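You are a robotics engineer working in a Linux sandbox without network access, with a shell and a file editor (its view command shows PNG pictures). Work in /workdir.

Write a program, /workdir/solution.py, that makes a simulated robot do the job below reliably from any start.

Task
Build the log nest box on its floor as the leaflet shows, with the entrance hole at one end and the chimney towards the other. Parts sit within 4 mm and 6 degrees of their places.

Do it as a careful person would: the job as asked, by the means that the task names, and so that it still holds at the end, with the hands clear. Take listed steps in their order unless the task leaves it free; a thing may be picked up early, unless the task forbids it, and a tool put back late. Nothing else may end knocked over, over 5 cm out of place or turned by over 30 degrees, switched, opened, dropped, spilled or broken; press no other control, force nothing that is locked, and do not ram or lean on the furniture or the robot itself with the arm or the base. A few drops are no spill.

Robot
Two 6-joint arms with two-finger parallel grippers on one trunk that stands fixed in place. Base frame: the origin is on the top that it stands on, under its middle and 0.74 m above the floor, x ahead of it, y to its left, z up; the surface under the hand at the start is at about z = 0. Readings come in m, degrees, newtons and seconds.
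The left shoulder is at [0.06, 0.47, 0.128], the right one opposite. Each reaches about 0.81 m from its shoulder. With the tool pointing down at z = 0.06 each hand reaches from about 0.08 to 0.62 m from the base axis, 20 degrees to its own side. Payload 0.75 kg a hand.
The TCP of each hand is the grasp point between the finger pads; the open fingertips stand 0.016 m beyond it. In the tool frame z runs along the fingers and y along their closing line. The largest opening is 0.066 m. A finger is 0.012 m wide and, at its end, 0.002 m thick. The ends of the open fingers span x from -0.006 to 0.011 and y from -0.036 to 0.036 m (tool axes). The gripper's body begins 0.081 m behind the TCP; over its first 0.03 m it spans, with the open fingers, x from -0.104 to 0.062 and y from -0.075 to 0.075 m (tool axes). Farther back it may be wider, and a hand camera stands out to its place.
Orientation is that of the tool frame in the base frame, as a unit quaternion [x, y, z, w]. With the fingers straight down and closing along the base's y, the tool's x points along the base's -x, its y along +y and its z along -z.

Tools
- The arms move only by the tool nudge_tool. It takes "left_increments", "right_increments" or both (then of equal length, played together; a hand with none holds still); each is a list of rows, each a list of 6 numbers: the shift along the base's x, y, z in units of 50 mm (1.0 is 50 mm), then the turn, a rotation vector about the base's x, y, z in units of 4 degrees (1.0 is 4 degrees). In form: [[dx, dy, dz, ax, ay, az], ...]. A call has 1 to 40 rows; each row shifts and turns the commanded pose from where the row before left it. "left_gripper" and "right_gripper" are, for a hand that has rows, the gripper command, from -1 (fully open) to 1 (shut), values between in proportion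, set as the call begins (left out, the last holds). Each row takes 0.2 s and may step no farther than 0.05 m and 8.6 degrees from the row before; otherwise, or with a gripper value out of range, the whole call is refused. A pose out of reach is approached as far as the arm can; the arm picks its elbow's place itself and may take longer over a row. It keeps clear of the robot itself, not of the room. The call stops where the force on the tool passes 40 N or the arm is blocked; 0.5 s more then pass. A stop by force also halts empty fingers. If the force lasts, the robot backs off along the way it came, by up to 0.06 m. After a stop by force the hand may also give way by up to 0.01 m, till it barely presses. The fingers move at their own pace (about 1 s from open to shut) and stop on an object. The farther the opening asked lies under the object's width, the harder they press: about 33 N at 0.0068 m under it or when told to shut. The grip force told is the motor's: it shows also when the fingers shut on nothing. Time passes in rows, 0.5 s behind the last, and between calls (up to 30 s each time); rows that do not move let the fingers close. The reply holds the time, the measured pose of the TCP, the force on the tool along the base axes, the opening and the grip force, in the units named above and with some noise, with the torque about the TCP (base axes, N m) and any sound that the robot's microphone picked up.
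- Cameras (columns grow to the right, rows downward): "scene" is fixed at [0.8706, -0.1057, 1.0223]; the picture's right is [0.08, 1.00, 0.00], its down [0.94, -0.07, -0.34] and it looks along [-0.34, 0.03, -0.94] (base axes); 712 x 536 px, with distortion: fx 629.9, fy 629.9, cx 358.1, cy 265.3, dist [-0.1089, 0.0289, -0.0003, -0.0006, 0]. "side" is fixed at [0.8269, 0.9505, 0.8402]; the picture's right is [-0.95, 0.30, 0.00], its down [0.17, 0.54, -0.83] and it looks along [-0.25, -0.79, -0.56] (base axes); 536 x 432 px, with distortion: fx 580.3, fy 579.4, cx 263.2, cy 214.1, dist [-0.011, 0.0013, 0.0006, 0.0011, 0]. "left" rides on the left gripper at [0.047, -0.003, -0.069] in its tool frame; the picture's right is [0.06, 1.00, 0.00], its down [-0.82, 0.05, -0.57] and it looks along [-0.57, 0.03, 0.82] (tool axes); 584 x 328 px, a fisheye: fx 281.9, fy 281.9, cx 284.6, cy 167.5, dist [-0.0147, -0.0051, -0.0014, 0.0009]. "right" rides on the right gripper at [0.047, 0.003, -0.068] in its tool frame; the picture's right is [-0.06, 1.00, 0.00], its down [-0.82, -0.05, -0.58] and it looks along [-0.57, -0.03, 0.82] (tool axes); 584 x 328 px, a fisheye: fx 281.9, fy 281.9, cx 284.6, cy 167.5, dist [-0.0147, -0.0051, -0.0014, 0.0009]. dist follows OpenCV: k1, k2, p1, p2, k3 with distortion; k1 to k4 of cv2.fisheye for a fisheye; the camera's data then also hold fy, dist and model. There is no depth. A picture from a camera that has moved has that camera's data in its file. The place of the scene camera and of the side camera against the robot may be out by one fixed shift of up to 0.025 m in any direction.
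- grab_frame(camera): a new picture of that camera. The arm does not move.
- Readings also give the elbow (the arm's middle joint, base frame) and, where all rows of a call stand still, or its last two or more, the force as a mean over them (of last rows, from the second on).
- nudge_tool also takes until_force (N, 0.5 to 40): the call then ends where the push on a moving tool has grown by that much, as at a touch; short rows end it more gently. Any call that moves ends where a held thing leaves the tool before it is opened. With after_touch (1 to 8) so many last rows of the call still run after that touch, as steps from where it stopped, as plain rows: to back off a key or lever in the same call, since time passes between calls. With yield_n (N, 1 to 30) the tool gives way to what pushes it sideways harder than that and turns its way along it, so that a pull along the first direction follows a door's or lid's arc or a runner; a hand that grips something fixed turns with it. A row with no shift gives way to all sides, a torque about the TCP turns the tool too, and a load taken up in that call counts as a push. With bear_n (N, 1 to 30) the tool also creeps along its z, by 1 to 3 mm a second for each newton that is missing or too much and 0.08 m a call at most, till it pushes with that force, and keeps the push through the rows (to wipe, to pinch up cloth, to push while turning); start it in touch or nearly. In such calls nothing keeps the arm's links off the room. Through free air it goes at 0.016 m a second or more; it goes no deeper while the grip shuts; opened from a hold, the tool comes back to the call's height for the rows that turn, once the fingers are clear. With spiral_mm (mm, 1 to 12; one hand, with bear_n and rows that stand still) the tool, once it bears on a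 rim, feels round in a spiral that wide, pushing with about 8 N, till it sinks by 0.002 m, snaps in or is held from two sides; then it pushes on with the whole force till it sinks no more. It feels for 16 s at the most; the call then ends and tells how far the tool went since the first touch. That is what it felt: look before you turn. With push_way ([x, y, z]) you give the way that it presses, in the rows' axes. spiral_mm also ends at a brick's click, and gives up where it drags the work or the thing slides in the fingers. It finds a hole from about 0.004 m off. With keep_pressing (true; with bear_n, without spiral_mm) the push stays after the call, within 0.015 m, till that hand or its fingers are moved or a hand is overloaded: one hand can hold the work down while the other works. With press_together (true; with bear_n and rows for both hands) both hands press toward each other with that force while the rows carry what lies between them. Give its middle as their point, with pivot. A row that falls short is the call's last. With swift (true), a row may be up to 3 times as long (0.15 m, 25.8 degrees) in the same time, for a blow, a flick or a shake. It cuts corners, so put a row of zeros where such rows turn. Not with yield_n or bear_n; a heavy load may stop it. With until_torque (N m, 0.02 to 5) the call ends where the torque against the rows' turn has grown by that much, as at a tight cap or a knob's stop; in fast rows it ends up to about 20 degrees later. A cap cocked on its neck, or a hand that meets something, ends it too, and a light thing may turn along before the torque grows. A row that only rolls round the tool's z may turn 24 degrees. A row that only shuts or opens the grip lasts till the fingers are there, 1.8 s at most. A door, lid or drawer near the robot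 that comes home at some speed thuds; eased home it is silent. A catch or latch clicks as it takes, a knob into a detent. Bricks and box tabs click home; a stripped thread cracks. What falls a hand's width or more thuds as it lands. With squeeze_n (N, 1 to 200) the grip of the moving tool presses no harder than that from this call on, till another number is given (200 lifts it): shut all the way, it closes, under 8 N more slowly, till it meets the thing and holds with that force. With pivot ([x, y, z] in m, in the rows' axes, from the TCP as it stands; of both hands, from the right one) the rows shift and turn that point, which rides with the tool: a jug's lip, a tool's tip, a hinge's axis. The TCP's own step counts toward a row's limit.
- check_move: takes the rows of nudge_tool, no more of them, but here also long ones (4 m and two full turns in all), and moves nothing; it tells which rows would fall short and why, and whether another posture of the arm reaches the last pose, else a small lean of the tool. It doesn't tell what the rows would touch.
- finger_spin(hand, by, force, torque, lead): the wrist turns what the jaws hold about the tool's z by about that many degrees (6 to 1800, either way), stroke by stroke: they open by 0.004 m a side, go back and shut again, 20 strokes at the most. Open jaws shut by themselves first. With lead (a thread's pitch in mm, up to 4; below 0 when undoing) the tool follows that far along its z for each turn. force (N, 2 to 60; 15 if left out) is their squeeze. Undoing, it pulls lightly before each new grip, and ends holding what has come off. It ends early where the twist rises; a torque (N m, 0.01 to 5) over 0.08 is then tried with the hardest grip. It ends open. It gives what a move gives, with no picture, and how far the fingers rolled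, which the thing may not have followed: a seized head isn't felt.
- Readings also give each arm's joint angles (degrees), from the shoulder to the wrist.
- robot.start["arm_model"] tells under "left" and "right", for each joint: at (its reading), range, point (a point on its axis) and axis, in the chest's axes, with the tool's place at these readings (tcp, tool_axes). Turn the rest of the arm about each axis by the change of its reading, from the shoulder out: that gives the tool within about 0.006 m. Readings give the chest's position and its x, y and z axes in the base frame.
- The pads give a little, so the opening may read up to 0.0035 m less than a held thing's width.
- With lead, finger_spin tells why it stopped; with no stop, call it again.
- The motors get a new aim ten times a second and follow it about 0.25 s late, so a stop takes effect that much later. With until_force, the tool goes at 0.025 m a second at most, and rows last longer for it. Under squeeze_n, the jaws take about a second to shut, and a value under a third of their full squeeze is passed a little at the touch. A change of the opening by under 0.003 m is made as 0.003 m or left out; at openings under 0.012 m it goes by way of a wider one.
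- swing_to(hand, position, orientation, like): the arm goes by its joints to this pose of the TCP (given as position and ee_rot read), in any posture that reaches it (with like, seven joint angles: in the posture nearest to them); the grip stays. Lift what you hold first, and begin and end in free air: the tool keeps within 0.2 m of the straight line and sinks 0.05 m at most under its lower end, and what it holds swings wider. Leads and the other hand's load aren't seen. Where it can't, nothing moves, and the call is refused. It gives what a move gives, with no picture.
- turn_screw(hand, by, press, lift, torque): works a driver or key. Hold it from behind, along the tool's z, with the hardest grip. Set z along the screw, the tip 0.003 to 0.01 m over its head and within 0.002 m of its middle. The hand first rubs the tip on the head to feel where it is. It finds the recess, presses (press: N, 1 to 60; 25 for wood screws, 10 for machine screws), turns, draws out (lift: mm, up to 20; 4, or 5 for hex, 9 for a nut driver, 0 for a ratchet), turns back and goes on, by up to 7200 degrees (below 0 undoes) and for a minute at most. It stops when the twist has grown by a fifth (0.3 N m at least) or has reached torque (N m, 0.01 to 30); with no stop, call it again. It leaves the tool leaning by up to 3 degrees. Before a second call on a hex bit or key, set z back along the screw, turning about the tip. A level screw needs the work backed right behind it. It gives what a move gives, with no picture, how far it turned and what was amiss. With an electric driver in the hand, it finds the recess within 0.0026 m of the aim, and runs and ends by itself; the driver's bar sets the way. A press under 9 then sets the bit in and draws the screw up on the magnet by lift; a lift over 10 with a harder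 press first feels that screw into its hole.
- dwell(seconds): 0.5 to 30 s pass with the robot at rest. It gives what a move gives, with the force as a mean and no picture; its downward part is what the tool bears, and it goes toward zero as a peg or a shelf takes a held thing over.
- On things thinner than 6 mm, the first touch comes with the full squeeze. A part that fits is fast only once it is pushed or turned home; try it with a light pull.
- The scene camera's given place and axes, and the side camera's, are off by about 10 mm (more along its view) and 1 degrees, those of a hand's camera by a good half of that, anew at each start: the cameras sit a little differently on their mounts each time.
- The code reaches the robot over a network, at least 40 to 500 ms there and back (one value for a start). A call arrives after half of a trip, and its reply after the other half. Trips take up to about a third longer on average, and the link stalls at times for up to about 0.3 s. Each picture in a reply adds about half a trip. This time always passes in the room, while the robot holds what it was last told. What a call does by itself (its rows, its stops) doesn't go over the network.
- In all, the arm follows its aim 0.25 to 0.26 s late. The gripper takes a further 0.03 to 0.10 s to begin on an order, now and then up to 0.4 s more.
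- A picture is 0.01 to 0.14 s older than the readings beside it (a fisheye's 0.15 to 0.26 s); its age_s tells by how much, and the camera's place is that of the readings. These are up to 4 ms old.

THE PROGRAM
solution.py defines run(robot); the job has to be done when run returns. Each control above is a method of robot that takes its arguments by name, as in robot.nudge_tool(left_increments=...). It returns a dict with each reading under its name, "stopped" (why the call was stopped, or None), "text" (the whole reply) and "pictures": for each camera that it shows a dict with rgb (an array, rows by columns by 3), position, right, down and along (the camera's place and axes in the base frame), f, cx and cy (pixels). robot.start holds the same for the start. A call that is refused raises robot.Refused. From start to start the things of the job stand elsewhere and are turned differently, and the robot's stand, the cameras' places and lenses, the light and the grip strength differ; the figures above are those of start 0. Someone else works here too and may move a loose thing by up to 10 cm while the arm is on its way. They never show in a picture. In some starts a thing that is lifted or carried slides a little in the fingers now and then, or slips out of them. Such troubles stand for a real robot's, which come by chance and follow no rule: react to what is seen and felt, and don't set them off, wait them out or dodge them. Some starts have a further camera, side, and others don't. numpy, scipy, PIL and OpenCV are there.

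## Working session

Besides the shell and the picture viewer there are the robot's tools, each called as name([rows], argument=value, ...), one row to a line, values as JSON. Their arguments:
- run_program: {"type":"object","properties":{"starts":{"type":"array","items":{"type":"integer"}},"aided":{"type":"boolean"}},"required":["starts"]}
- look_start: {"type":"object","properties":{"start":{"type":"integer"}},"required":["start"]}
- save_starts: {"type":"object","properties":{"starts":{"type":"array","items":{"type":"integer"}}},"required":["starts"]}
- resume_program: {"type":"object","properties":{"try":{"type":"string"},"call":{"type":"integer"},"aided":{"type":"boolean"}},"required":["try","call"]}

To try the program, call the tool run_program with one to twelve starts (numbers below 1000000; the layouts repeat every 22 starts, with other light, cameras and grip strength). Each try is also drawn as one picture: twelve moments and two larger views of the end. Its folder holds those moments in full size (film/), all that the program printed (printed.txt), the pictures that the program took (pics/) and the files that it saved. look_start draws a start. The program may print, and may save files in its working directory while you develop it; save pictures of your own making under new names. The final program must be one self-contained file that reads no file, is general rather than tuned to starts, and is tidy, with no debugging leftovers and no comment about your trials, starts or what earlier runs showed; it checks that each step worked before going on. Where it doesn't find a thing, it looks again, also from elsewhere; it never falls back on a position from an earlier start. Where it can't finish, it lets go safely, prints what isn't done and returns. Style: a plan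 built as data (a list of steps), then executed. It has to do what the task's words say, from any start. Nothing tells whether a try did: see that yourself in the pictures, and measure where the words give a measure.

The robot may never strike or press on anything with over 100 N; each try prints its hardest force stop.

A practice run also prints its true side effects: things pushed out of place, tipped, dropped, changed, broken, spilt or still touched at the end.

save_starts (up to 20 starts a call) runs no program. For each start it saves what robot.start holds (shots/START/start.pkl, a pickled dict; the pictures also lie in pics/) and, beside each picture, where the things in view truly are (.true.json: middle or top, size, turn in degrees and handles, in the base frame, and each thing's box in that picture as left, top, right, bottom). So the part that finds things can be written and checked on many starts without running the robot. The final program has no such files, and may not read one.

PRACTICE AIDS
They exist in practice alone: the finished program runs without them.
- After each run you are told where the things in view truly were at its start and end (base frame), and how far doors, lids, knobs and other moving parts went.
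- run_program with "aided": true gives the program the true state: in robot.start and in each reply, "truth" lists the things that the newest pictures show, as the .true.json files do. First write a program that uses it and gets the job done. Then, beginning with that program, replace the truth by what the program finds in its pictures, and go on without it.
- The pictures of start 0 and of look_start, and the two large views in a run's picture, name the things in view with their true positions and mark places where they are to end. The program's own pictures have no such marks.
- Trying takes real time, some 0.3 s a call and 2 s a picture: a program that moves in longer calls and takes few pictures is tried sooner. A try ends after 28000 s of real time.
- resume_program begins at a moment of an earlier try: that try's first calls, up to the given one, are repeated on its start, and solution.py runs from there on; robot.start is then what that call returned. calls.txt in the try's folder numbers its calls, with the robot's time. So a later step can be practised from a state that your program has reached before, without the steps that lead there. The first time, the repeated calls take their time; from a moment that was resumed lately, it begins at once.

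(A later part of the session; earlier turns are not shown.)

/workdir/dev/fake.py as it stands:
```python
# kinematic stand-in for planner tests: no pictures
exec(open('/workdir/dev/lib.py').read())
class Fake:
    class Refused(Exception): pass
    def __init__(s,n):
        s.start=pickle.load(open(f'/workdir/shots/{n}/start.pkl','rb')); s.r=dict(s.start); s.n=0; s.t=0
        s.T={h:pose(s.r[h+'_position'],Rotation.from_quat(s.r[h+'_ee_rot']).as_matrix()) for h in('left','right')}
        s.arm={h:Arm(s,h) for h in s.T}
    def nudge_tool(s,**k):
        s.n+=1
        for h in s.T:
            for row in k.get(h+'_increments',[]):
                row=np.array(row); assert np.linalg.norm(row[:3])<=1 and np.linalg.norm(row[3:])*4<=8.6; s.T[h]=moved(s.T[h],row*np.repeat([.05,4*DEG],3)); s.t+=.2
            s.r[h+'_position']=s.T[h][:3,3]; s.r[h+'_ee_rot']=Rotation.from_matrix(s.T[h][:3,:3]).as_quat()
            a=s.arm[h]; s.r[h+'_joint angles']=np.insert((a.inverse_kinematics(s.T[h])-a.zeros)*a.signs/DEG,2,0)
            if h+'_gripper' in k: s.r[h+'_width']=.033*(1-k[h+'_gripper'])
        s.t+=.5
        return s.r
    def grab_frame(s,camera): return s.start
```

```bash
cd /workdir; cat src/f_bench.py src/g_routes.py
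```

```text
# ---------------------------------------------------------------- the bench: what lies where, and free ways through it

STOCK = {"board": 1, "floor": 1, "roof": 1, "log": 12, "leaflet": 1, "plain gable": 2, "ridge pole": 1, "chimney": 1}
TABLE = Thing("table", np.eye(4))
SURE = spread((1, 1, 0.3), (0.15, 0.15, 0.5))
JUST_LET_GO = spread(2, 2)


class Bench:
    def __init__(self, robot):
        self.robot = robot
        self.arms = [Arm(robot, "left"), Arm(robot, "right")]
        self.things, self.built, self.missing = [], [], dict(STOCK)
        self.balance, self.fixed, self.album = {}, {}, []

    def other(self, arm):
        return self.arms[arm is self.arms[0]]

    def the(self, kind):
        return next((thing for thing in self.things if thing.kind == kind), None)

    def holder(self, thing):
        return next((arm for arm in self.arms if arm.load is thing), None)

    def lying(self, *but):
        return [thing for thing in self.things if thing not in but and not self.holder(thing)]

    def nearest_first(self, point):
        return sorted(self.arms, key=lambda arm: np.linalg.norm(arm.shoulder - point))

    # -- pictures

    def grab(self, camera):
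        return self.robot.grab_frame(camera=camera)["pictures"][camera]

    def fixed_view(self, camera):
        picture = self.grab(camera)
        if camera not in self.balance:
            self.balance[camera] = white_balance(picture["rgb"])
        view = View(picture, self.balance[camera])
        view.screens = [part for arm in self.arms for part in arm.body() + [Thing("base", pose(arm.shoulder))]]
        if camera in self.fixed:
            view.T = self.fixed[camera]
        elif self.things:
            tie = Tie(view, view.T, spread(25, 1.2))
            search([view], self.things, view, tie.doubt, 20000)
            fit([view], self.things, [tie], (6, 4, 3, 2, 2))
            self.fixed[camera] = view.T
        return view

    def hand_view(self, arm, picture, q):
        arm.note(camera_pose(picture) @ inverse(arm.read_mount), q)
        view = View(picture, self.balance[arm.side])
        view.T = arm.tool() @ arm.mount
        view.riding, view.screens = gripper(inverse(arm.mount), arm.width)[:2], self.other(arm).body()
        return view

    def look(self, *arms):
        """Takes a picture with each of these hands and fits all poses to them. Tells how well each thing is borne out."""
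        return self.adjust({arm: self.hand_view(arm, self.grab(arm.side), arm.q) for arm in arms})

    def tie(self, thing, views, slack):
        arm, floor = self.holder(thing), self.the("floor")
        if arm in views:
            tool = arm.tool()
            A = carried(thing.T[:3, 3] - apply(tool, PINCH))
            doubt = A @ spread((2, 0.4, 2), (2, 3, 0.8), tool[:3, :3]) @ A.T
            return Tie(thing, inverse(arm.mount) @ arm.grip, doubt * slack ** 2, views[arm])
        if thing in self.built and thing is not floor:
            return Tie(thing, inverse(floor.T) @ thing.T, thing.doubt * slack ** 2, floor)
        return Tie(thing, thing.T, (spread(3, 2) if arm else thing.doubt) + (slack > 1) * spread((8, 8, 0), (0, 0, 5)))

    def adjust(self, views):
        pictures, before = list(views.values()), {thing: thing.T for thing in self.things}
        ties = {thing: self.tie(thing, views, 1) for thing in self.things}
        slack = {thing: self.tie(thing, views, 3) for thing in self.things}
        for upset in False, True:
            for thing, T in before.items():
                thing.T = T
            for arm, view in views.items():
                view.T = arm.tool() @ arm.mount
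                ties[view] = Tie(view, view.T, arm.camera_doubt())
                if upset or np.trace(ties[view].doubt[3:, 3:]) > (1.5 * DEG) ** 2:
                    search([view], self.lying(), view, ties[view].doubt, 20000)
                    if arm.load:
                        arm.load.T = view.T @ ties[arm.load].offset
            support = fit(pictures, self.things, list(ties.values()), (9, 5, 3, 2, 2))
            if all(support[view].expected < 60 or support[view].share > 0.4 for view in pictures) or upset:
                break
            for arm in views:
                arm.forget(0, 4)
        doubtful = [thing for thing in self.things if support[thing].poor]
        if doubtful:
            for thing in doubtful:
                ties[thing] = slack[thing]
                search(pictures, self.things, thing, ties[thing].doubt, 4000)
            support = fit(pictures, self.things, list(ties.values()), (6, 4, 2, 2))
        self.take_in(views, support, before)
        return support

    def take_in(self, views, support, before):
        """Keeps what a fit has borne out, and undoes the rest."""
        floor = self.the("floor")
        shifted = floor.T @ inverse(before[floor]) if floor and support[floor].good else np.eye(4)
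        for arm, view in views.items():
            if not support[view].poor:
                arm.learn(view.T, support[view].doubt)
            if arm.load and support[arm.load].good:
                arm.grip = arm.mount @ inverse(view.T) @ arm.load.T
        for thing in self.things:
            arm = self.holder(thing)
            if arm:
                thing.T = arm.tool() @ arm.grip
            elif not support[thing].good:
                thing.T = shifted @ before[thing] if thing in self.built else before[thing]
            elif thing in self.built and thing is not floor:
                thing.doubt = spread((0.7, 0.7, 0.5), 0.5)
            else:
                self.settle(thing, support[thing].doubt)
        self.album = self.album[-15:] + list(views.values())

    def settle(self, thing, doubt):
        """Takes a thing that lies level to rest exactly so."""
        resting = Thing(thing.kind, levelled(thing.T))
        level = lay(resting, self.the("board"))
        metres, degrees = distance(resting.T, thing.T)
        if level and metres < 2 * MM and degrees < 2.5:
            thing.T, thing.doubt = resting.T, SURE + doubt * np.outer(*[(1, 1, 0, 0, 0, 1)] * 2)
        else:
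            thing.doubt = spread(1, 0.7) + doubt

    # -- finding what is missing

    def lose(self, thing):
        self.things.remove(thing)
        self.missing[thing.kind] = self.missing.get(thing.kind, 0) + 1

    def seek(self, view, kinds=None):
        for kind in kinds or self.missing:
            if self.missing[kind]:
                found = find(view, self.things, kind, self.missing[kind], self.the("board"), RESTS[kind][:1 + ("gable" in kind)])
                self.things += found
                self.missing[kind] -= len(found)

    def glance(self, camera="scene"):
        """Checks with a fixed camera that the loose things still lie where they did, and looks for those that don't."""
        view = self.fixed_view(camera)
        before = {thing: thing.T for thing in self.things}
        support = fit([view], self.things, [Tie(view, view.T, spread(3, 0.2))] + [Tie(t, t.T, spread(1.5, 1)) for t in before], (3, 2))
        self.fixed[camera] = view.T
        for thing, T in before.items():
            thing.T = T
            if support[thing].poor and thing in self.lying(*self.built) and thing.kind not in ("board", "leaflet"):
                self.lose(thing)
        self.seek(view)

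    def first_sight(self):
        """Finds the things with the scene camera, whose height and tilt are fitted to their known sizes."""
        view = self.fixed_view("scene")
        self.seek(view, ("board", "floor", "roof", "log"))
        if self.things:
            fit([view], self.things, [Tie(view, view.T, spread(20, 1.2))] + [Tie(t, t.T, t.doubt) for t in self.things], (6, 4, 3, 2, 2))
        self.fixed["scene"] = view.T
        self.seek(view)
        for thing in self.things:
            thing.doubt = np.minimum(thing.doubt, spread(3, 2))

    def calibrate(self, arm):
        """Looks over the arm's side of the board from several postures, to learn where its camera and tool truly are."""
        board, floor = self.the("board"), self.the("floor")
        end = min((apply(board.T, np.array([0, y, BOARD_TOP])) for y in (-0.33, 0.33)), key=lambda p: np.linalg.norm(p - arm.shoulder))
        shots, postures = [], []
        for share, opening in (0.35, 66), (0, 40), (0.4, 24), (0.8, 66), (1, 44):
            free = self.viewpoints(arm, floor.middle + share * (end - floor.middle), (0.3, 0.38), (45, 60, 75), 70 * MM)
            if postures:
                free = sorted(free, key=lambda q: arm.strain(q) - min(np.minimum(np.abs(q - old), 0.8).sum() for old in postures))
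            else:
                free = sorted(free, key=lambda q: arm.strain(q) + 3 * (arm.tool(q) @ arm.mount)[2, 2])
            for q in free[:1]:
                self.travel(arm, q, opening * MM)
                shots.append((self.grab(arm.side), arm.width))
                postures.append(arm.q)
        balances = [white_balance(picture["rgb"]) for picture, _ in shots]
        self.balance[arm.side] = np.median(balances, axis=0)
        mounts = [inverse(arm.frames(q)[-1]) @ camera_pose(picture) for (picture, _), q in zip(shots, postures)]
        arm.read_mount = moved(mounts[0], np.mean([gap(mount, mounts[0]) for mount in mounts], axis=0))
        arm.mount = find_mount([(View(picture, self.balance[arm.side]), width) for picture, width in shots], arm.read_mount)
        for (picture, arm.width), q in zip(shots, postures):
            self.adjust({arm: self.hand_view(arm, picture, q)})

    # -- free postures and ways

    def room(self, arm, q, opening=None, most=40 * MM):
        """How much room the arm and its load have in that posture. Its links need less, the other arm is given more."""
        other, body = self.other(arm), arm.body(q, opening)
        hand, links = body[:3] + ([Thing(arm.load.kind, arm.tool(q) @ arm.grip)] if arm.load else []), body[3:]
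        most = clearance(hand, self.lying() + [TABLE], most)
        most = min(most, 3 * clearance(links, self.lying(), most / 3))
        return min(most, clearance(hand + links, other.body() + [other.load] * bool(other.load), most + 10 * MM) - 10 * MM)

    def viewpoints(self, arm, point, distances, elevations, room):
        """Free postures in which the hand's camera sees a point beside the fingertips."""
        away = point - arm.shoulder
        for azimuth, elevation, far, flip in itertools.product((-70, -35, 0, 35, 70), elevations, distances, (0, 180)):
            sight = tool_pose(*point, np.arctan2(away[1], away[0]) / DEG + azimuth, 90 - elevation) @ shift(z=-far) @ turn("z", flip)
            q = arm.joints_for(sight @ turn("y", 18) @ pose(-arm.mount[:3, 3]))
            if arm.strain(q) < 1.5 and self.room(arm, q, FULL_WIDTH, room) > room - MM:
                yield q

    def way(self, arm, goal, opening):
        """Postures that lead to the goal: up by the shoulder, across and down, if need be after backing out along the fingers."""
        opening = max(opening or 0, arm.width)

        def clear(a, b, room):
            count = 2 + int(np.abs(b - a) @ (0.6, 0.6, 0.4, 0.2, 0.2, 0.12) / (20 * MM))
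            return room <= 0 or all(self.room(arm, q, opening, room + MM) >= room for q in np.linspace(a, b, count))

        def exits(q):
            room, back = min(self.room(arm, q, opening), 12 * MM) - 6 * MM, arm.joints_for(arm.tool(q) @ shift(z=-80 * MM))
            return [(q, room)] + ([(back, max(room, 6 * MM))] if arm.strain(back) < np.inf and clear(q, back, room) else [])

        for ends in itertools.product(exits(arm.q), exits(goal)):
            for level in 0, 0.08, 0.11, 0.14, 0.18, 0.22, 0.27, 0.33, 0.40, 0.47:
                tops = [arm.raised(q, level - arm.tool(q)[2, 3]) if level > arm.tool(q)[2, 3] else q for q, _ in ends]
                if clear(*tops, 20 * MM) and all(clear(q, top, room) for (q, room), top in zip(ends, tops)):
                    way = [arm.q, ends[0][0], *tops, ends[1][0], goal]
                    return [q for last, q in zip(way, way[1:]) if q is not last]
        return None

    def travel(self, arm, goal, opening=None, make_room=True):
        other = self.other(arm)
        make_room = make_room and not other.load
        way = None if make_room and self.apart(arm, goal) < 35 * MM else self.way(arm, goal, opening)
        if way is None and make_room:
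            self.park(other, False)
            way = self.way(arm, goal, opening)
        if way is None:
            raise Trouble(f"the {arm.side} arm finds no free way")
        arm.move(*way, opening=opening)

    def apart(self, arm, q):
        """How near the arm comes to the other one in that posture, or a little below it."""
        return min(clearance(arm.body(arm.raised(q, rise)), self.other(arm).body()) for rise in (0, -50 * MM))

    @staticmethod
    def parked(arm):
        outward = np.sign(arm.shoulder[1]) * 40
        return arm.inverse_kinematics(shift(*arm.shoulder[:2]) @ turn("z", outward) @ tool_pose(0.31, 0, 0.28, lean=10))

    def park(self, arm, make_room=True):
        if np.abs(arm.q - self.parked(arm)).max() > 3 * DEG:
            self.travel(arm, self.parked(arm), make_room=make_room)

    def survey(self):
        for arm in self.arms:
            arm.move(arm.raised(arm.q, 80 * MM), self.parked(arm), opening=FULL_WIDTH)
        self.first_sight()
        for arm in self.arms:
            self.calibrate(arm)
            self.park(arm)


# ---------------------------------------------------------------- choosing grasps and routes

@dataclass(eq=False)
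class Grasp:
    """The tool's pose in the frame of the thing that it holds."""
    T: np.ndarray
    thickness: float
    cost: float = 0.0
    squared: np.ndarray = None


def grasps(spots, thickness, turns=(0, 180), frame=UPRIGHT, crosses=(0, -12, 12, -24, 24)):
    """Grasps at these spots (mm along, mm up), leaning along the thing and, if need be, across it."""
    made = []
    for (along, up), about, lean, cross in itertools.product(spots, turns, range(-60, 61, 10), crosses):
        T, squared = (frame @ shift(along * MM, 0, up * MM) @ turn("z", about) @ turn("x", tilt) @ turn("y", 180 - lean) @ pose(-PINCH)
                      for tilt in (cross, 0))
        made.append(Grasp(T, thickness * MM, (along / 30) ** 2 + (lean / 55) ** 2 + abs(cross) / 6, squared))
    return made


GABLE_GRASPS = grasps([(0, 53), (-24, 50), (24, 50)], 22)
GRASPS = {
    "log": grasps([(along, 0) for along in (0, -16, 16, -32, 32)], 22),
    "plain gable": GABLE_GRASPS,
    "entrance gable": GABLE_GRASPS,
    "ridge pole": grasps([(along, 2.5) for along in (0, -12, 12, -24, 24)], 16),
    "roof": grasps([(along, 82) for along in (0, -12, 12, -24, 24)], 28, crosses=(0,)),
    "chimney": grasps([(0, 2)], 25.5, turns=(0, 90, 180, 270), crosses=(0,)),
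}
APPROACH = 0, 15 * MM, 40 * MM


def cheapest(options, surcharge, most=7.0, patience=150):
    """The least costly of (cost, choice) pairs, once a surcharge that is slow to work out is added."""
    best = None
    for cost, choice in sorted(options, key=lambda option: option[0])[:patience]:
        if cost >= most:
            break
        total = cost + surcharge(choice)
        if total < most:
            most, best = total, choice
    return best


class Router:
    """Works out, for one thing and the places where it may go, how the hands can get it there."""

    def __init__(self, bench, thing, places):
        self.bench, self.thing, self.places = bench, thing, places
        self.around = bench.lying(thing)
        self.grasps = GRASPS[thing.kind]
        self.known = {}

    def strain(self, arm, at, T):
        return arm.strain(arm.joints_for(at @ T))

    def squeeze(self, arm, at, T, opening):
        """The surcharge for how tightly the arm passes other things on its way down to the thing at that pose."""
        key = arm, at.tobytes(), T.tobytes(), opening
            things, board = self.around + [Thing(self.thing.kind, at)], self.bench.the("board")
            q, room = arm.joints_for(at @ T), 1.0
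            for height in APPROACH:
                body = arm.body(arm.raised(q, height), opening)
                room = min(room, clearance(body[:2], [other for other in self.around if other is not board], 8 * MM) / (7 * MM),
                           clearance(body[2:], things + [TABLE], 16 * MM) / (15 * MM))
                if room < 0.3:
                    break
            self.known[key] = np.inf if room < 0.3 else 4 * (1 - room) ** 2

    def opening(self, arm, grasp):
        """The surcharge for taking the thing as it lies, and how wide to open for that."""
        options = [(min(grasp.thickness + spare * MM, FULL_WIDTH), cost) for spare, cost in ((24, 0), (17, 0.2), (11, 0.7))]
        return min((cost + self.squeeze(arm, self.thing.T, grasp.T, opening), opening) for opening, cost in options)

    def ends(self, arm, T, thickness):
        """The surcharge for setting the thing in its place with that grasp, and the place."""
        options = [(self.strain(arm, place, T), place) for place in self.places]
        options = [(cost + self.squeeze(arm, place, T, thickness + 10 * MM), place) for cost, place in options if cost < np.inf]
        return min(options, key=lambda option: option[0], default=(np.inf, None))

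    def takes(self, arm):
        options = [(grasp.cost + self.strain(arm, self.thing.T, grasp.T), grasp) for grasp in self.grasps]
        return sorted((option for option in options if option[0] < np.inf), key=lambda option: option[0])

    def direct(self):
        """An arm and a grasp that serve both to take the thing and to set it in its place."""
        options = [(cost + min(self.strain(arm, place, grasp.squared) for place in self.places), (arm, grasp))
                   for arm in self.bench.arms for cost, grasp in self.takes(arm)]
        return cheapest(options, lambda c: self.opening(*c)[0] + self.ends(c[0], c[1].squared, c[1].thickness)[0], 6.5)

    def receivers(self, arm):
        """The best grasps with which the arm could set the thing in its place."""
        options = [(grasp.cost + min(self.strain(arm, place, grasp.T) for place in self.places), grasp)
                   for grasp in self.grasps if grasp.T is grasp.squared or np.allclose(grasp.T, grasp.squared)]
        return [option for option in options if option[0] < np.inf]

    def apart(self, T, thickness, grasp):
        """The surcharge for how near two hands come that hold the thing at once."""
        key = T.tobytes(), grasp
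            wide = thickness + 24 * MM
            room = min(clearance(gripper(shift(z=a) @ T, wide), gripper(shift(z=b) @ grasp.T, wide), 25 * MM)
                       for a, b in ((0, 0), (0, 30 * MM), (30 * MM, 0)))
            self.known[key] = np.inf if room < 9 * MM else 3 * (1 - room / (25 * MM)) ** 2

    def taker(self, giver, T, thickness, receivers):
        """The grasp with which the other arm can take the thing over and set it in its place, and its cost."""
        arm = self.bench.other(giver)

        def surcharge(grasp):
            cost = self.apart(T, thickness, grasp)
            return cost if cost == np.inf else cost + self.ends(arm, grasp.T, grasp.thickness)[0]

        facing = [(cost, grasp) for cost, grasp in receivers if np.linalg.norm(apply(grasp.T, (0, 0, -0.1) * np.ones(3)) - apply(T, (0, 0, -0.1) * np.ones(3))) > 0.1]
        grasp = cheapest(facing, surcharge, 8, 25)
        return (np.inf, None) if grasp is None else (grasp.cost + surcharge(grasp), grasp)

    def relay(self):
        """An arm and a grasp with which to take the thing so that the other arm can take it over."""
        receivers = {arm: self.receivers(self.bench.other(arm)) for arm in self.bench.arms}
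        options = [(cost, (arm, grasp)) for arm in self.bench.arms for cost, grasp in self.takes(arm)
                   if receivers[arm] and abs(apply(grasp.T, (0, 0, -0.1) * np.ones(3))[0]) > 55 * MM]

        def surcharge(choice):
            arm, grasp = choice
            cost = self.opening(arm, grasp)[0]
            return cost if cost == np.inf else cost + self.taker(arm, grasp.squared, grasp.thickness, receivers[arm])[0]

        return cheapest(options, surcharge, 12, 40)

    def any_grasp(self):
        return cheapest([(cost, (arm, grasp)) for arm in self.bench.arms for cost, grasp in self.takes(arm)], lambda c: self.opening(*c)[0], 15)

    def meeting(self, giver, grasp):
        """Where in the air the giver should hold the thing for the other arm."""
        taker, held = self.bench.other(giver), inverse(giver.grip)
        between = shift(*-(apply(held, PINCH) + apply(grasp.T, PINCH)) / 2)
        options = []
        for x, y, z, yaw in itertools.product((0.33, 0.37, 0.41, 0.45), (-0.06, 0, 0.06), (0.2, 0.25, 0.29, 0.33), range(0, 360, 15)):
            at = shift(x, y, z) @ turn("z", yaw) @ between
            cost = self.strain(giver, at, held)
            options.append((cost + self.strain(taker, at, grasp.T) if cost < np.inf else cost, at))

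        def surcharge(at):
            hands = giver.body(giver.joints_for(at @ held)) + taker.body(taker.joints_for(at @ grasp.T)) + [Thing(self.thing.kind, at)]
            room = clearance(hands, self.around, 50 * MM)
            return np.inf if room < 24 * MM else 2 * (1 - room / (50 * MM))

        return cheapest(options, surcharge)

    def spot(self, arm, thickness):
        """A free spot on the board where the arm can put the thing down, well within reach and with room all round."""
        board, held = self.bench.the("board"), inverse(arm.grip)
        rest = levelled(turn("z", -heading(self.thing.T)) @ pose(rotation=self.thing.T[:3, :3]))
        options = []
        for x, y, yaw in itertools.product(np.linspace(-0.1, 0.1, 6), np.linspace(-0.36, 0.36, 19), range(0, 360, 30)):
            thing = Thing(self.thing.kind, board.T @ shift(x, y) @ turn("z", yaw) @ rest)
            if lay(thing, board):
                reach = np.linalg.norm(thing.T[:3, 3] - arm.shoulder)
                options.append((self.strain(arm, thing.T, held) + 10 * abs(reach - 0.42), thing))

        def surcharge(thing):
            room = clearance([thing], [other for other in self.around if other is not board], 45 * MM)
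            return np.inf if room < 15 * MM else 3 * (1 - room / (45 * MM)) + self.squeeze(arm, thing.T, held, thickness + 10 * MM)

        thing = cheapest(options, surcharge, 12, 1500)
        return thing and thing.T
```

```bash
cd /workdir; cat src/h_job.py; cat dev/debug.py; cat dev/u8.py; cat dev/tools.py
```

```text
# ---------------------------------------------------------------- the plan, as the leaflet shows it

@dataclass
class Step:
    """One part, its pose on the floor (x along the sills, towards the chimney) and the stage that it rests on."""
    stage: int
    kind: str
    place: np.ndarray
    on: int


SILL, COURSE, WALL = 18 * MM, 12 * MM, 56 * MM
EAVES = SILL + 6 * COURSE
ACROSS = turn("z", 90)

PLAN = [Step(1 + course, "log", shift(z=SILL + course * COURSE) @ turn("z", 90 * (course % 2)) @ shift(y=side * WALL), course)
        for course in range(1, 7) for side in (1, -1)] + [
    Step(8, "entrance gable", shift(-WALL, 0, EAVES) @ ACROSS, 7),
    Step(8, "plain gable", shift(WALL, 0, EAVES) @ ACROSS, 7),
    Step(9, "ridge pole", shift(z=EAVES + 67.5 * MM), 8),
    Step(10, "roof", shift(z=EAVES + 16 * MM), 8),
    Step(11, "chimney", shift(40.2 * MM, 0, EAVES + 127.6 * MM), 10),
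]
SYMMETRY = {"roof": (0,), "chimney": (0, 90, 180, 270)}
JOINTS = np.array([(-WALL, 0, 0), (WALL, 0, 0)])

TAKING = np.repeat([1.0 * MM, 1.2 * DEG], 3)
SEATING = np.array([0.5 * MM, 0.5 * MM, 0.5 * MM, 1.0 * DEG, 1.0 * DEG, 0.4 * DEG])


# ---------------------------------------------------------------- carrying it out

class Builder:
    def __init__(self, robot):
        self.bench = Bench(robot)
        self.done = []
        self.thickness = 0

    def prepare(self):
        """Finds everything, tells the gables and the roof's ends apart, and settles which way round the box is built."""
        bench = self.bench
        bench.survey()
        floor, roof = bench.the("floor"), bench.the("roof")
        gables = [thing for thing in bench.things if thing.kind == "plain gable"]

        def shows(thing, colour, **changes):
            variant = replace(thing, **changes)
            return agreement(bench.album, [variant if other is thing else other for other in bench.things], variant, colour)

        max(gables, key=lambda gable: shows(gable, WHITE, kind="entrance gable")).kind = "entrance gable"
        roof.T = max((roof.T, roof.T @ turn("z", 180)), key=lambda T: shows(roof, PINE, T=T))
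        shoulder = bench.nearest_first(bench.the("chimney").middle)[0].shoulder
        floor.T = max((floor.T, floor.T @ turn("z", 180)), key=lambda T: T[:3, 0] @ (shoulder - floor.middle))
        bench.built.append(floor)
        self.done.append((Step(1, "floor", np.eye(4), 0), floor))

    def seat(self, step):
        """Where the part belongs on the parts below it as they truly lie, drawn a little towards its place on the floor."""
        floor = self.bench.the("floor")
        below = [(old, thing) for old, thing in self.done if old.stage == step.on]
        joints = []
        for joint in apply(step.place, JOINTS):
            old, thing = min(below, key=lambda entry: np.linalg.norm(entry[0].place[:3, 3] - joint))
            actual = nearest_twin(thing, floor.T @ old.place) @ inverse(old.place)
            off = apply(floor.T, joint) - apply(actual, joint)
            joints.append(apply(actual, joint) + np.clip(off, -0.4 * MM, 0.4 * MM))
        T = floor.T @ step.place
        return moved(pose(np.mean(joints, axis=0), T[:3, :3]), [0, 0, 0, *np.cross(T[:3, 0], unit(joints[1] - joints[0]))])

    def places(self, step):
        return [self.seat(step) @ turn("z", degrees) for degrees in SYMMETRY.get(step.kind, (0, 180))]

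    def watch(self, arm, q, subjects):
        """Sends the other hand to where its camera best shows how the load of the arm in that posture meets the subjects."""
        bench, watcher = self.bench, self.bench.other(arm)
        load = Thing(arm.load.kind, arm.tool(q) @ arm.grip)
        things = bench.lying() + [load]
        working = [part for height in (0, 70 * MM) for part in arm.body(arm.raised(q, height))] + [load]
        view = copy.copy(next(view for view in reversed(bench.album) if view.fisheye))
        view.riding, view.screens = gripper(inverse(watcher.mount), FULL_WIDTH)[:2], arm.body(q)
        prior = np.linalg.inv(spread(3, 2))

        def blur(posture):
            if clearance(watcher.body(posture, FULL_WIDTH), working, 50 * MM) < 49 * MM:
                return np.inf
            view.T = watcher.tool(posture) @ watcher.mount
            line = view.outline(things, 8, subjects + [load])
            J = np.hstack([line.pull, np.cross(line.point - load.T[:3, 3], line.pull)])
            own = line.owner == len(things) - 1
            doubt = sum(np.linalg.inv(J[part].T @ J[part] + prior) for part in (own, ~own))
            return np.sqrt(np.diag(doubt) @ SEATING ** -2) + 0.1 * watcher.strain(posture)

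        options = list(bench.viewpoints(watcher, load.T[:3, 3], (0.17, 0.23, 0.3, 0.38), (15, 30, 45), 30 * MM))
        best = min(options, key=blur, default=None)
        if best is None or blur(best) == np.inf:
            bench.park(watcher)
            return []
        if blur(watcher.q) > 1.15 * blur(best):
            if bench.apart(watcher, best) < 35 * MM:
                bench.travel(arm, arm.raised(q, 60 * MM))
            bench.travel(watcher, best, FULL_WIDTH)
        return [watcher]

    def take(self, arm, thing, grasp, opening):
        """Grips a thing, be it lying or held by the other hand."""
        bench, giver = self.bench, self.bench.holder(thing)
        eyes = [arm] + [giver] * bool(giver)
        bench.travel(arm, arm.raised(arm.joints_for(thing.T @ grasp.T), 55 * MM), opening)
        if abs(arm.width - opening) > 4 * MM:
            arm.set_opening(opening)
        start = thing.T
        for attempt in range(5):
            if bench.look(*eyes)[thing].poor or distance(thing.T, start)[0] > 15 * MM:
                raise Trouble(f"the {thing.kind} is not where it was")
            T = thing.T @ grasp.T
            if arm.poise(T, apply(T, PINCH), TAKING, 26 * MM) < 5 * MM:
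                break
        for _ in range(2):
            if abs(arm.tool()[2, 3] - T[2, 3]) > 1.5 * MM:
                arm.descend(T, apply(T, PINCH), TAKING, 0.3)
        if arm.tool()[2, 3] - T[2, 3] > 4 * MM:
            arm.move(arm.raised(arm.q, 55 * MM), pace=0.5)
            raise Trouble(f"the fingers met something on their way to the {thing.kind}")
        arm.set_opening(0)
        if not -5 * MM < arm.width - grasp.thickness < 7 * MM:
            self.let_go(arm, opening)
            raise Trouble(f"the fingers missed the {thing.kind}")
        if giver:
            self.let_go(giver, self.thickness + 20 * MM)
        arm.load, arm.grip, self.thickness = thing, inverse(arm.tool()) @ thing.T, grasp.thickness
        if arm.width < grasp.thickness:
            arm.grip = squared(arm.grip, grasp)
        if thing in bench.built:
            bench.built.remove(thing)
        if giver:
            bench.park(giver, False)
        else:
            arm.move(arm.raised(arm.q, 50 * MM), pace=0.5)
        self.check_load(arm)

    def check_load(self, arm, *watchers):
        if arm.width < self.thickness - 6 * MM or self.bench.look(arm, *watchers)[arm.load].poor:
            raise Trouble(f"the {arm.load.kind} is no longer held as it was")

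    def let_go(self, arm, opening):
        """Opens the hand and lifts it clear."""
        arm.set_opening(min(opening, FULL_WIDTH))
        if arm.load:
            arm.load.doubt = JUST_LET_GO
        arm.load = None
        arm.move(arm.raised(arm.q, 55 * MM), pace=0.5)

    def lower(self, arm, T):
        """Lowers the load by the shoulder until it bears lightly at that pose."""
        arm.descend(shift(z=-1.5 * MM) @ T @ inverse(arm.grip), T[:3, 3], SEATING, 0.15)

    def set_in(self, arm, step, place):
        """Sets the arm's load in its seat, and lets go once it is seen to be down."""
        bench, thing = self.bench, arm.load
        hover = HOVER[thing.kind]
        q = arm.joints_for(place @ inverse(arm.grip))
        watchers = self.watch(arm, arm.raised(q, hover), [old for done, old in self.done if done.stage >= step.on - 1])
        bench.travel(arm, arm.raised(q, hover + 25 * MM), make_room=not watchers)
        for attempt in range(6):
            for _ in range(5):
                self.check_load(arm, *watchers)
                place = min(self.places(step), key=lambda T: distance(T, thing.T)[1])
                if arm.poise(place @ inverse(arm.grip), place[:3, 3], SEATING, hover) < 3 * MM:
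                    break
            self.lower(arm, place)
            self.check_load(arm, *watchers)
            if (apply(thing.T, JOINTS) - apply(place, JOINTS))[:, 2].max() < 3.5 * MM:
                self.let_go(arm, self.thickness + 10 * MM)
                bench.built.append(thing)
                bench.look(arm, *watchers)
                return
            arm.move(arm.raised(arm.q, hover), pace=0.3)
        raise Trouble(f"the {thing.kind} does not go down into its place")

    def put_down(self, arm, at):
        bench = self.bench
        bench.travel(arm, arm.raised(arm.joints_for(at @ inverse(arm.grip)), 35 * MM))
        self.check_load(arm)
        arm.poise(at @ inverse(arm.grip), at[:3, 3], TAKING, 12 * MM)
        self.lower(arm, at)
        self.let_go(arm, self.thickness + 10 * MM)
        bench.look(arm)

    def sits(self, step, thing):
        place = self.seat(step)
        off = apply(nearest_twin(thing, place), JOINTS) - apply(place, JOINTS)
        return np.abs(off[:, :2]).max() < 3 * MM and np.abs(off[:, 2]).max() < 2.3 * MM

    def fetch(self, step):
        """Takes up a part for the step. Those nearest to the box go first, while its walls are low."""
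        bench = self.bench
        floor = bench.the("floor")
        parts = sorted((thing for thing in bench.lying(*bench.built) if thing.kind == step.kind),
                       key=lambda thing: np.linalg.norm(thing.middle - floor.middle))
        routers = [Router(bench, thing, self.places(step)) for thing in parts]
        for routes in (Router.direct, Router.relay), (Router.any_grasp,):
            for router, route in itertools.product(routers, routes):
                choice = route(router)
                if choice:
                    self.take(choice[0], router.thing, choice[1], router.opening(*choice)[1])
                    return router.thing
        raise Trouble(f"no {step.kind} can be reached")

    def deliver(self, step, thing):
        """Gets a held part into its seat: at once, by way of the other hand, or else puts it down to take it anew."""
        bench, arm = self.bench, self.bench.holder(thing)
        router = Router(bench, thing, self.places(step))
        cost, place = router.ends(arm, inverse(arm.grip), self.thickness)
        if cost < 5:
            return self.set_in(arm, step, place)
        taker = bench.other(arm)
        grasp = router.taker(arm, inverse(arm.grip), self.thickness, router.receivers(taker))[1]
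        at = grasp and router.meeting(arm, grasp)
        if at is not None:
            bench.travel(arm, arm.joints_for(at @ inverse(arm.grip)))
            self.check_load(arm)
            self.take(taker, thing, grasp, grasp.thickness + 24 * MM)
            return self.deliver(step, thing)
        at = router.spot(arm, self.thickness)
        if at is None:
            raise Trouble(f"there is no room to put the {thing.kind} down")
        self.put_down(arm, at)

    def carry_out(self, step):
        bench = self.bench
        for attempt in range(4):
            bench.glance()
            thing = self.fetch(step)
            self.deliver(step, thing)
            if thing in bench.built and self.sits(step, thing):
                self.done.append((step, thing))
                return True
            if thing in bench.built:
                bench.built.remove(thing)
        return False


HOVER = {"log": 13 * MM, "plain gable": 14 * MM, "entrance gable": 14 * MM, "ridge pole": 22 * MM, "roof": 22 * MM, "chimney": 24 * MM}


def nearest_twin(thing, T):
    """Of the poses in which a thing looks the same as it does now, the one nearest to T."""
    return min((thing.T @ turn("z", degrees) for degrees in SYMMETRY.get(thing.kind, (0, 180))), key=lambda twin: distance(twin, T)[1])


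def squared(grip, grasp):
    """A thing's pose in the tool's frame once the pads have turned it parallel to themselves and centred it."""
    spot, normal = apply(grip @ grasp.squared, PINCH), (grip @ grasp.squared)[:3, 1]
    turned = moved(pose(spot), [0, 0, 0, *np.cross(normal, (0, 1, 0))]) @ pose(-spot) @ grip
    return shift(y=-spot[1]) @ turned


def run(robot):
    builder = Builder(robot)
    builder.prepare()
    for step in PLAN:
        if not builder.carry_out(step):
            break
    for arm in builder.bench.arms:
        builder.bench.park(arm)


# ================================================================ development only
import pickle, time, traceback, os
np.set_printoptions(linewidth=220, suppress=True, precision=1)
TRUTH = {}
class Spy:
    def __init__(s, robot):
        s.robot, s.start, s.Refused, s.n, s.tape, s.t = robot, robot.start, robot.Refused, 0, [], 0
        s.truth = robot.start.get('truth')
    def __getattr__(s, name):
        def call(**k):
            r = getattr(s.robot, name)(**k); s.n += 1; s.t = r.get('time', s.t)
            if r.get('truth'): s.truth = r['truth']
            q = {a: b for a, b in r.items() if a != 'text'}
            if q.get('pictures'): q['pictures'] = {c: {**p, 'rgb': None} for c, p in q['pictures'].items()}
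            s.tape.append((name, k, q))
            if r.get('stopped'): log('STOPPED', r['stopped'], r['text'][:300])
            return r
        return call
SPY = None
def log(*a):
    with open('log.txt', 'a') as f: print('[%d %.0fs]' % (SPY.n, SPY.t), *a, file=f)
_adjust = Bench.adjust
def adjust(self, views):
    pred = {a: v.T for a, v in views.items()}; grips = {a: a.grip for a in views if a.load}; old = {t: t.T for t in self.things}
    t = time.process_time(); sup = _adjust(self, views)
    s = ''
    for a, v in views.items():
        s += ' %s %d/%d d%s' % (a.side[0], sup[v].found, sup[v].expected, six(gap(v.T @ inverse(a.mount), pred[a] @ inverse(a.mount))))
        if a in grips: s += ' load %d/%d g%s' % (sup[a.load].found, sup[a.load].expected, six(gap(a.grip, grips[a])))
    for th in self.things:
        if sup[th].poor: s += ' POOR %s %d/%d' % (th.kind, sup[th].found, sup[th].expected)
        elif not self.holder(th) and distance(th.T, old[th])[0] > .003: s += ' MOVED %s %s' % (th.kind, six(gap(th.T, old[th])))
    log('look', s, '%.1fs' % (time.process_time() - t))
    os.makedirs('ov', exist_ok=True); k = len(os.listdir('ov'))
    cv2.imwrite('ov/%04d_%02d.jpg' % (SPY.n, k % 100), np.hstack([overlay(v, self.things, 1.)[::-1, ::-1] for v in views.values()]))
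    return sup
Bench.adjust = adjust
_move = Arm.move
def move(self, *goals, **k):
    q0 = self.q; _move(self, *goals, **k)
    log('  move', self.side[0], len(goals), np.array2string((goals[-1] - q0) / DEG, precision=1), 'err', np.array2string((self.q - goals[-1]) / DEG, precision=2))
Arm.move = move
def traced(cls, name):
    f = getattr(cls, name, None)
    if f is None: return
    def g(self, *a, **k):
        log('>', name, *[getattr(x, 'side', None) or getattr(x, 'kind', None) or (x if isinstance(x, str) else '') for x in a]); return f(self, *a, **k)
    setattr(cls, name, g)
for n in 'lose glance calibrate park'.split(): traced(Bench, n)
def report(bench):
    if not SPY.truth: return
    tr = truth_things(SPY.truth); f = bench.the('floor'); tf = [t for t in tr if t.kind == 'floor']
    if not tf: return
    F = min((tf[0].T, tf[0].T @ turn('z', 180)), key=lambda T: distance(T, f.T)[1])
    for t in tr:
        c = [x for x in bench.things if x.kind[-3:] == t.kind[-3:]]
        if not c: continue
        rel = inverse(F) @ t.T
        if np.abs(rel[:2, 3]).max() > .075: continue
        x = min(c, key=lambda x: np.linalg.norm((inverse(f.T) @ x.T - rel)[:3, 3])); e = inverse(f.T) @ x.T
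        log('   truth', t.kind, rel[:3, 3] * 1e3, t.raw['tilt'], 'est err', six(min((gap(e @ turn('z', a), rel) for a in (0, 180)), key=lambda g: abs(g[5]))))
for n in 'take set_in put_down let_go lower watch fetch deliver'.split(): traced(Builder, n)
_lower = Builder.lower
def lower(self, arm, T):
    offs = lambda: np.array2string(((apply(arm.load.T, JOINTS) - apply(T, JOINTS)) @ T[:3, :3] * 1e3).ravel(), precision=1)
    a = offs(); _lower(self, arm, T); b = offs(); self.bench.look(arm); log('LOWER', arm.load.kind, a, '->', b, 'seen', offs())
Builder.lower = lower
_carry = Builder.carry_out
def carry_out(self, step):
    log('=== STEP', step.stage, step.kind, step.place[:3, 3] * 1e3); t = time.process_time()
    ok = _carry(self, step); log('=== END', ok, 'cpu %.0f' % (time.process_time() - t))
    if SPY.truth:
        SPY.grab_frame(camera='scene'); report(self.bench)
    return ok
Builder.carry_out = carry_out
_run = run
def run(robot):
    global SPY
    SPY = Spy(robot)
    try: _run(SPY)
    except Exception: print(traceback.format_exc()[-900:]); log(traceback.format_exc())
    pickle.dump((robot.start, SPY.tape), open('tape.pkl', 'wb'))
# dry run of the planner with perfect perception
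exec(open('/workdir/dev/fake.py').read())
import traceback
def dry(n,verbose):
    r=Fake(n); B=Builder(r); b=B.bench
    for a in b.arms: a.sag*=0; a.play*=0; a.aim=a.inverse_kinematics(r.T[a.side]); a.learn_drag=lambda *k:None
    def survey():
        b.first_sight()
        tr=truth_things(json.load(open(f'shots/{n}/pics/000_scene.true.json'))['things']); f=[t for t in tr if t.kind=='floor'][0]; d=f.T[:3,3]-b.the('floor').T[:3,3]
        keep=[t for t in b.things if t.kind in('board','leaflet','roof','chimney')]
        for t in keep: t.T=shift(d[0],d[1])@t.T
        for t in tr:
            if 'gable' in t.kind: t.kind='plain gable'
        b.things=keep+tr; b.album=[View(r.start['pictures']['scene'],b.balance['scene']),View(r.start['pictures']['left'])]; b.album[0].T=shift(d[0],d[1])@b.fixed['scene']
        for arm in b.arms: arm.move(arm.raised(arm.q, 80 * MM), b.parked(arm), opening=FULL_WIDTH)
    b.survey=survey; b.glance=lambda:None
    class S(dict):
        def __missing__(s,k): return Support(100,90,None)
    b.look=lambda *a:S()
    so=Arm.set_opening
    tk=B.take; out=[]
    def take(arm,thing,g,op):
        arm.set_opening=lambda w,**k:so(arm,w or g.thickness-.002); p=apply(g.T,PINCH); z=g.T[:3,2]
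        out.append('%s%s(%d,%d) o%d l%d c%d w%d'%(arm.side[0].upper(),thing.kind[:3],*thing.T[:2,3]*1e3,p[0]*1e3,round(np.arctan2(z[0],-z[2])/DEG),round(np.arcsin(z[1])/DEG),op*1e3)); tk(arm,thing,g,op)
    B.take=take
    B.lower=lambda arm,T:arm.move(arm.joints_for(T@inverse(arm.grip)))
    t=time.time()
    try:
        B.prepare()
        for st in PLAN:
            t1=time.time(); ok=B.carry_out(st)
            if verbose: print(st.stage,ok,out,'%.1fs'%(time.time()-t1),r.n,int(r.t)); out.clear()
            if not ok: print('FAILED',st.stage); break
    except Trouble as e: print('TROUBLE',st.stage,e,out[-2:],traceback.extract_tb(e.__traceback__)[-2].line)
    print(n,'takes',len(out),'cpu %.0f'%(time.time()-t),'sim',int(r.t)); return B
for n in sys.argv[1:]: B=dry(int(n),len(sys.argv)==2)
KIND={'nest box floor':'floor','notched log':'log'}
def truth_things(lst):
    out=[]
    for t in lst:
        k=KIND.get(t['name'],t['name'])
        if k not in SHAPES: continue
        T=pose(t['centre'])@turn('z',t['yaw']+(90 if k in('floor','ridge pole') else 0))
        if k=='floor': T=T@shift(z=-.015)
        if 'gable' in k: T[2,3]=t['foot_top_z'][0]
        out.append(Thing(k,T)); out[-1].raw=t
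    return out
def overlay(view,things,scale=1.5,reach=2,gamma=.7,blind=None):
    im=(255*np.clip(view.image[...,::-1]/255,0,1)**gamma).astype(np.uint8); im=cv2.resize(im,None,fx=scale,fy=scale,interpolation=cv2.INTER_CUBIC)
    if things:
        L=view.outline(things,3,None,*([blind] if blind else [])); o,t=view.measure(L,reach)
        for p,a,b in zip(L.pixel,o,t): cv2.circle(im,tuple(np.round(((p+.5)*scale-.5)*16).astype(int)),10,(0,255,0) if b>0 and abs(a)<1.2 else (255,255,0) if b>0 else (255,0,255),-1,cv2.LINE_AA,4)
    return im
def tile(ims,nc,path='/workdir/v/a.png'):
    h=max(i.shape[0] for i in ims); w=max(i.shape[1] for i in ims); ims=[np.pad(i,((0,h-i.shape[0]),(0,w-i.shape[1]),(0,0))) for i in ims]
    while len(ims)%nc: ims.append(ims[0]*0)
    cv2.imwrite(path,np.vstack([np.hstack(ims[i:i+nc]) for i in range(0,len(ims),nc)]))
def six(g): return g*([1e3]*3+[1/DEG]*3)
```

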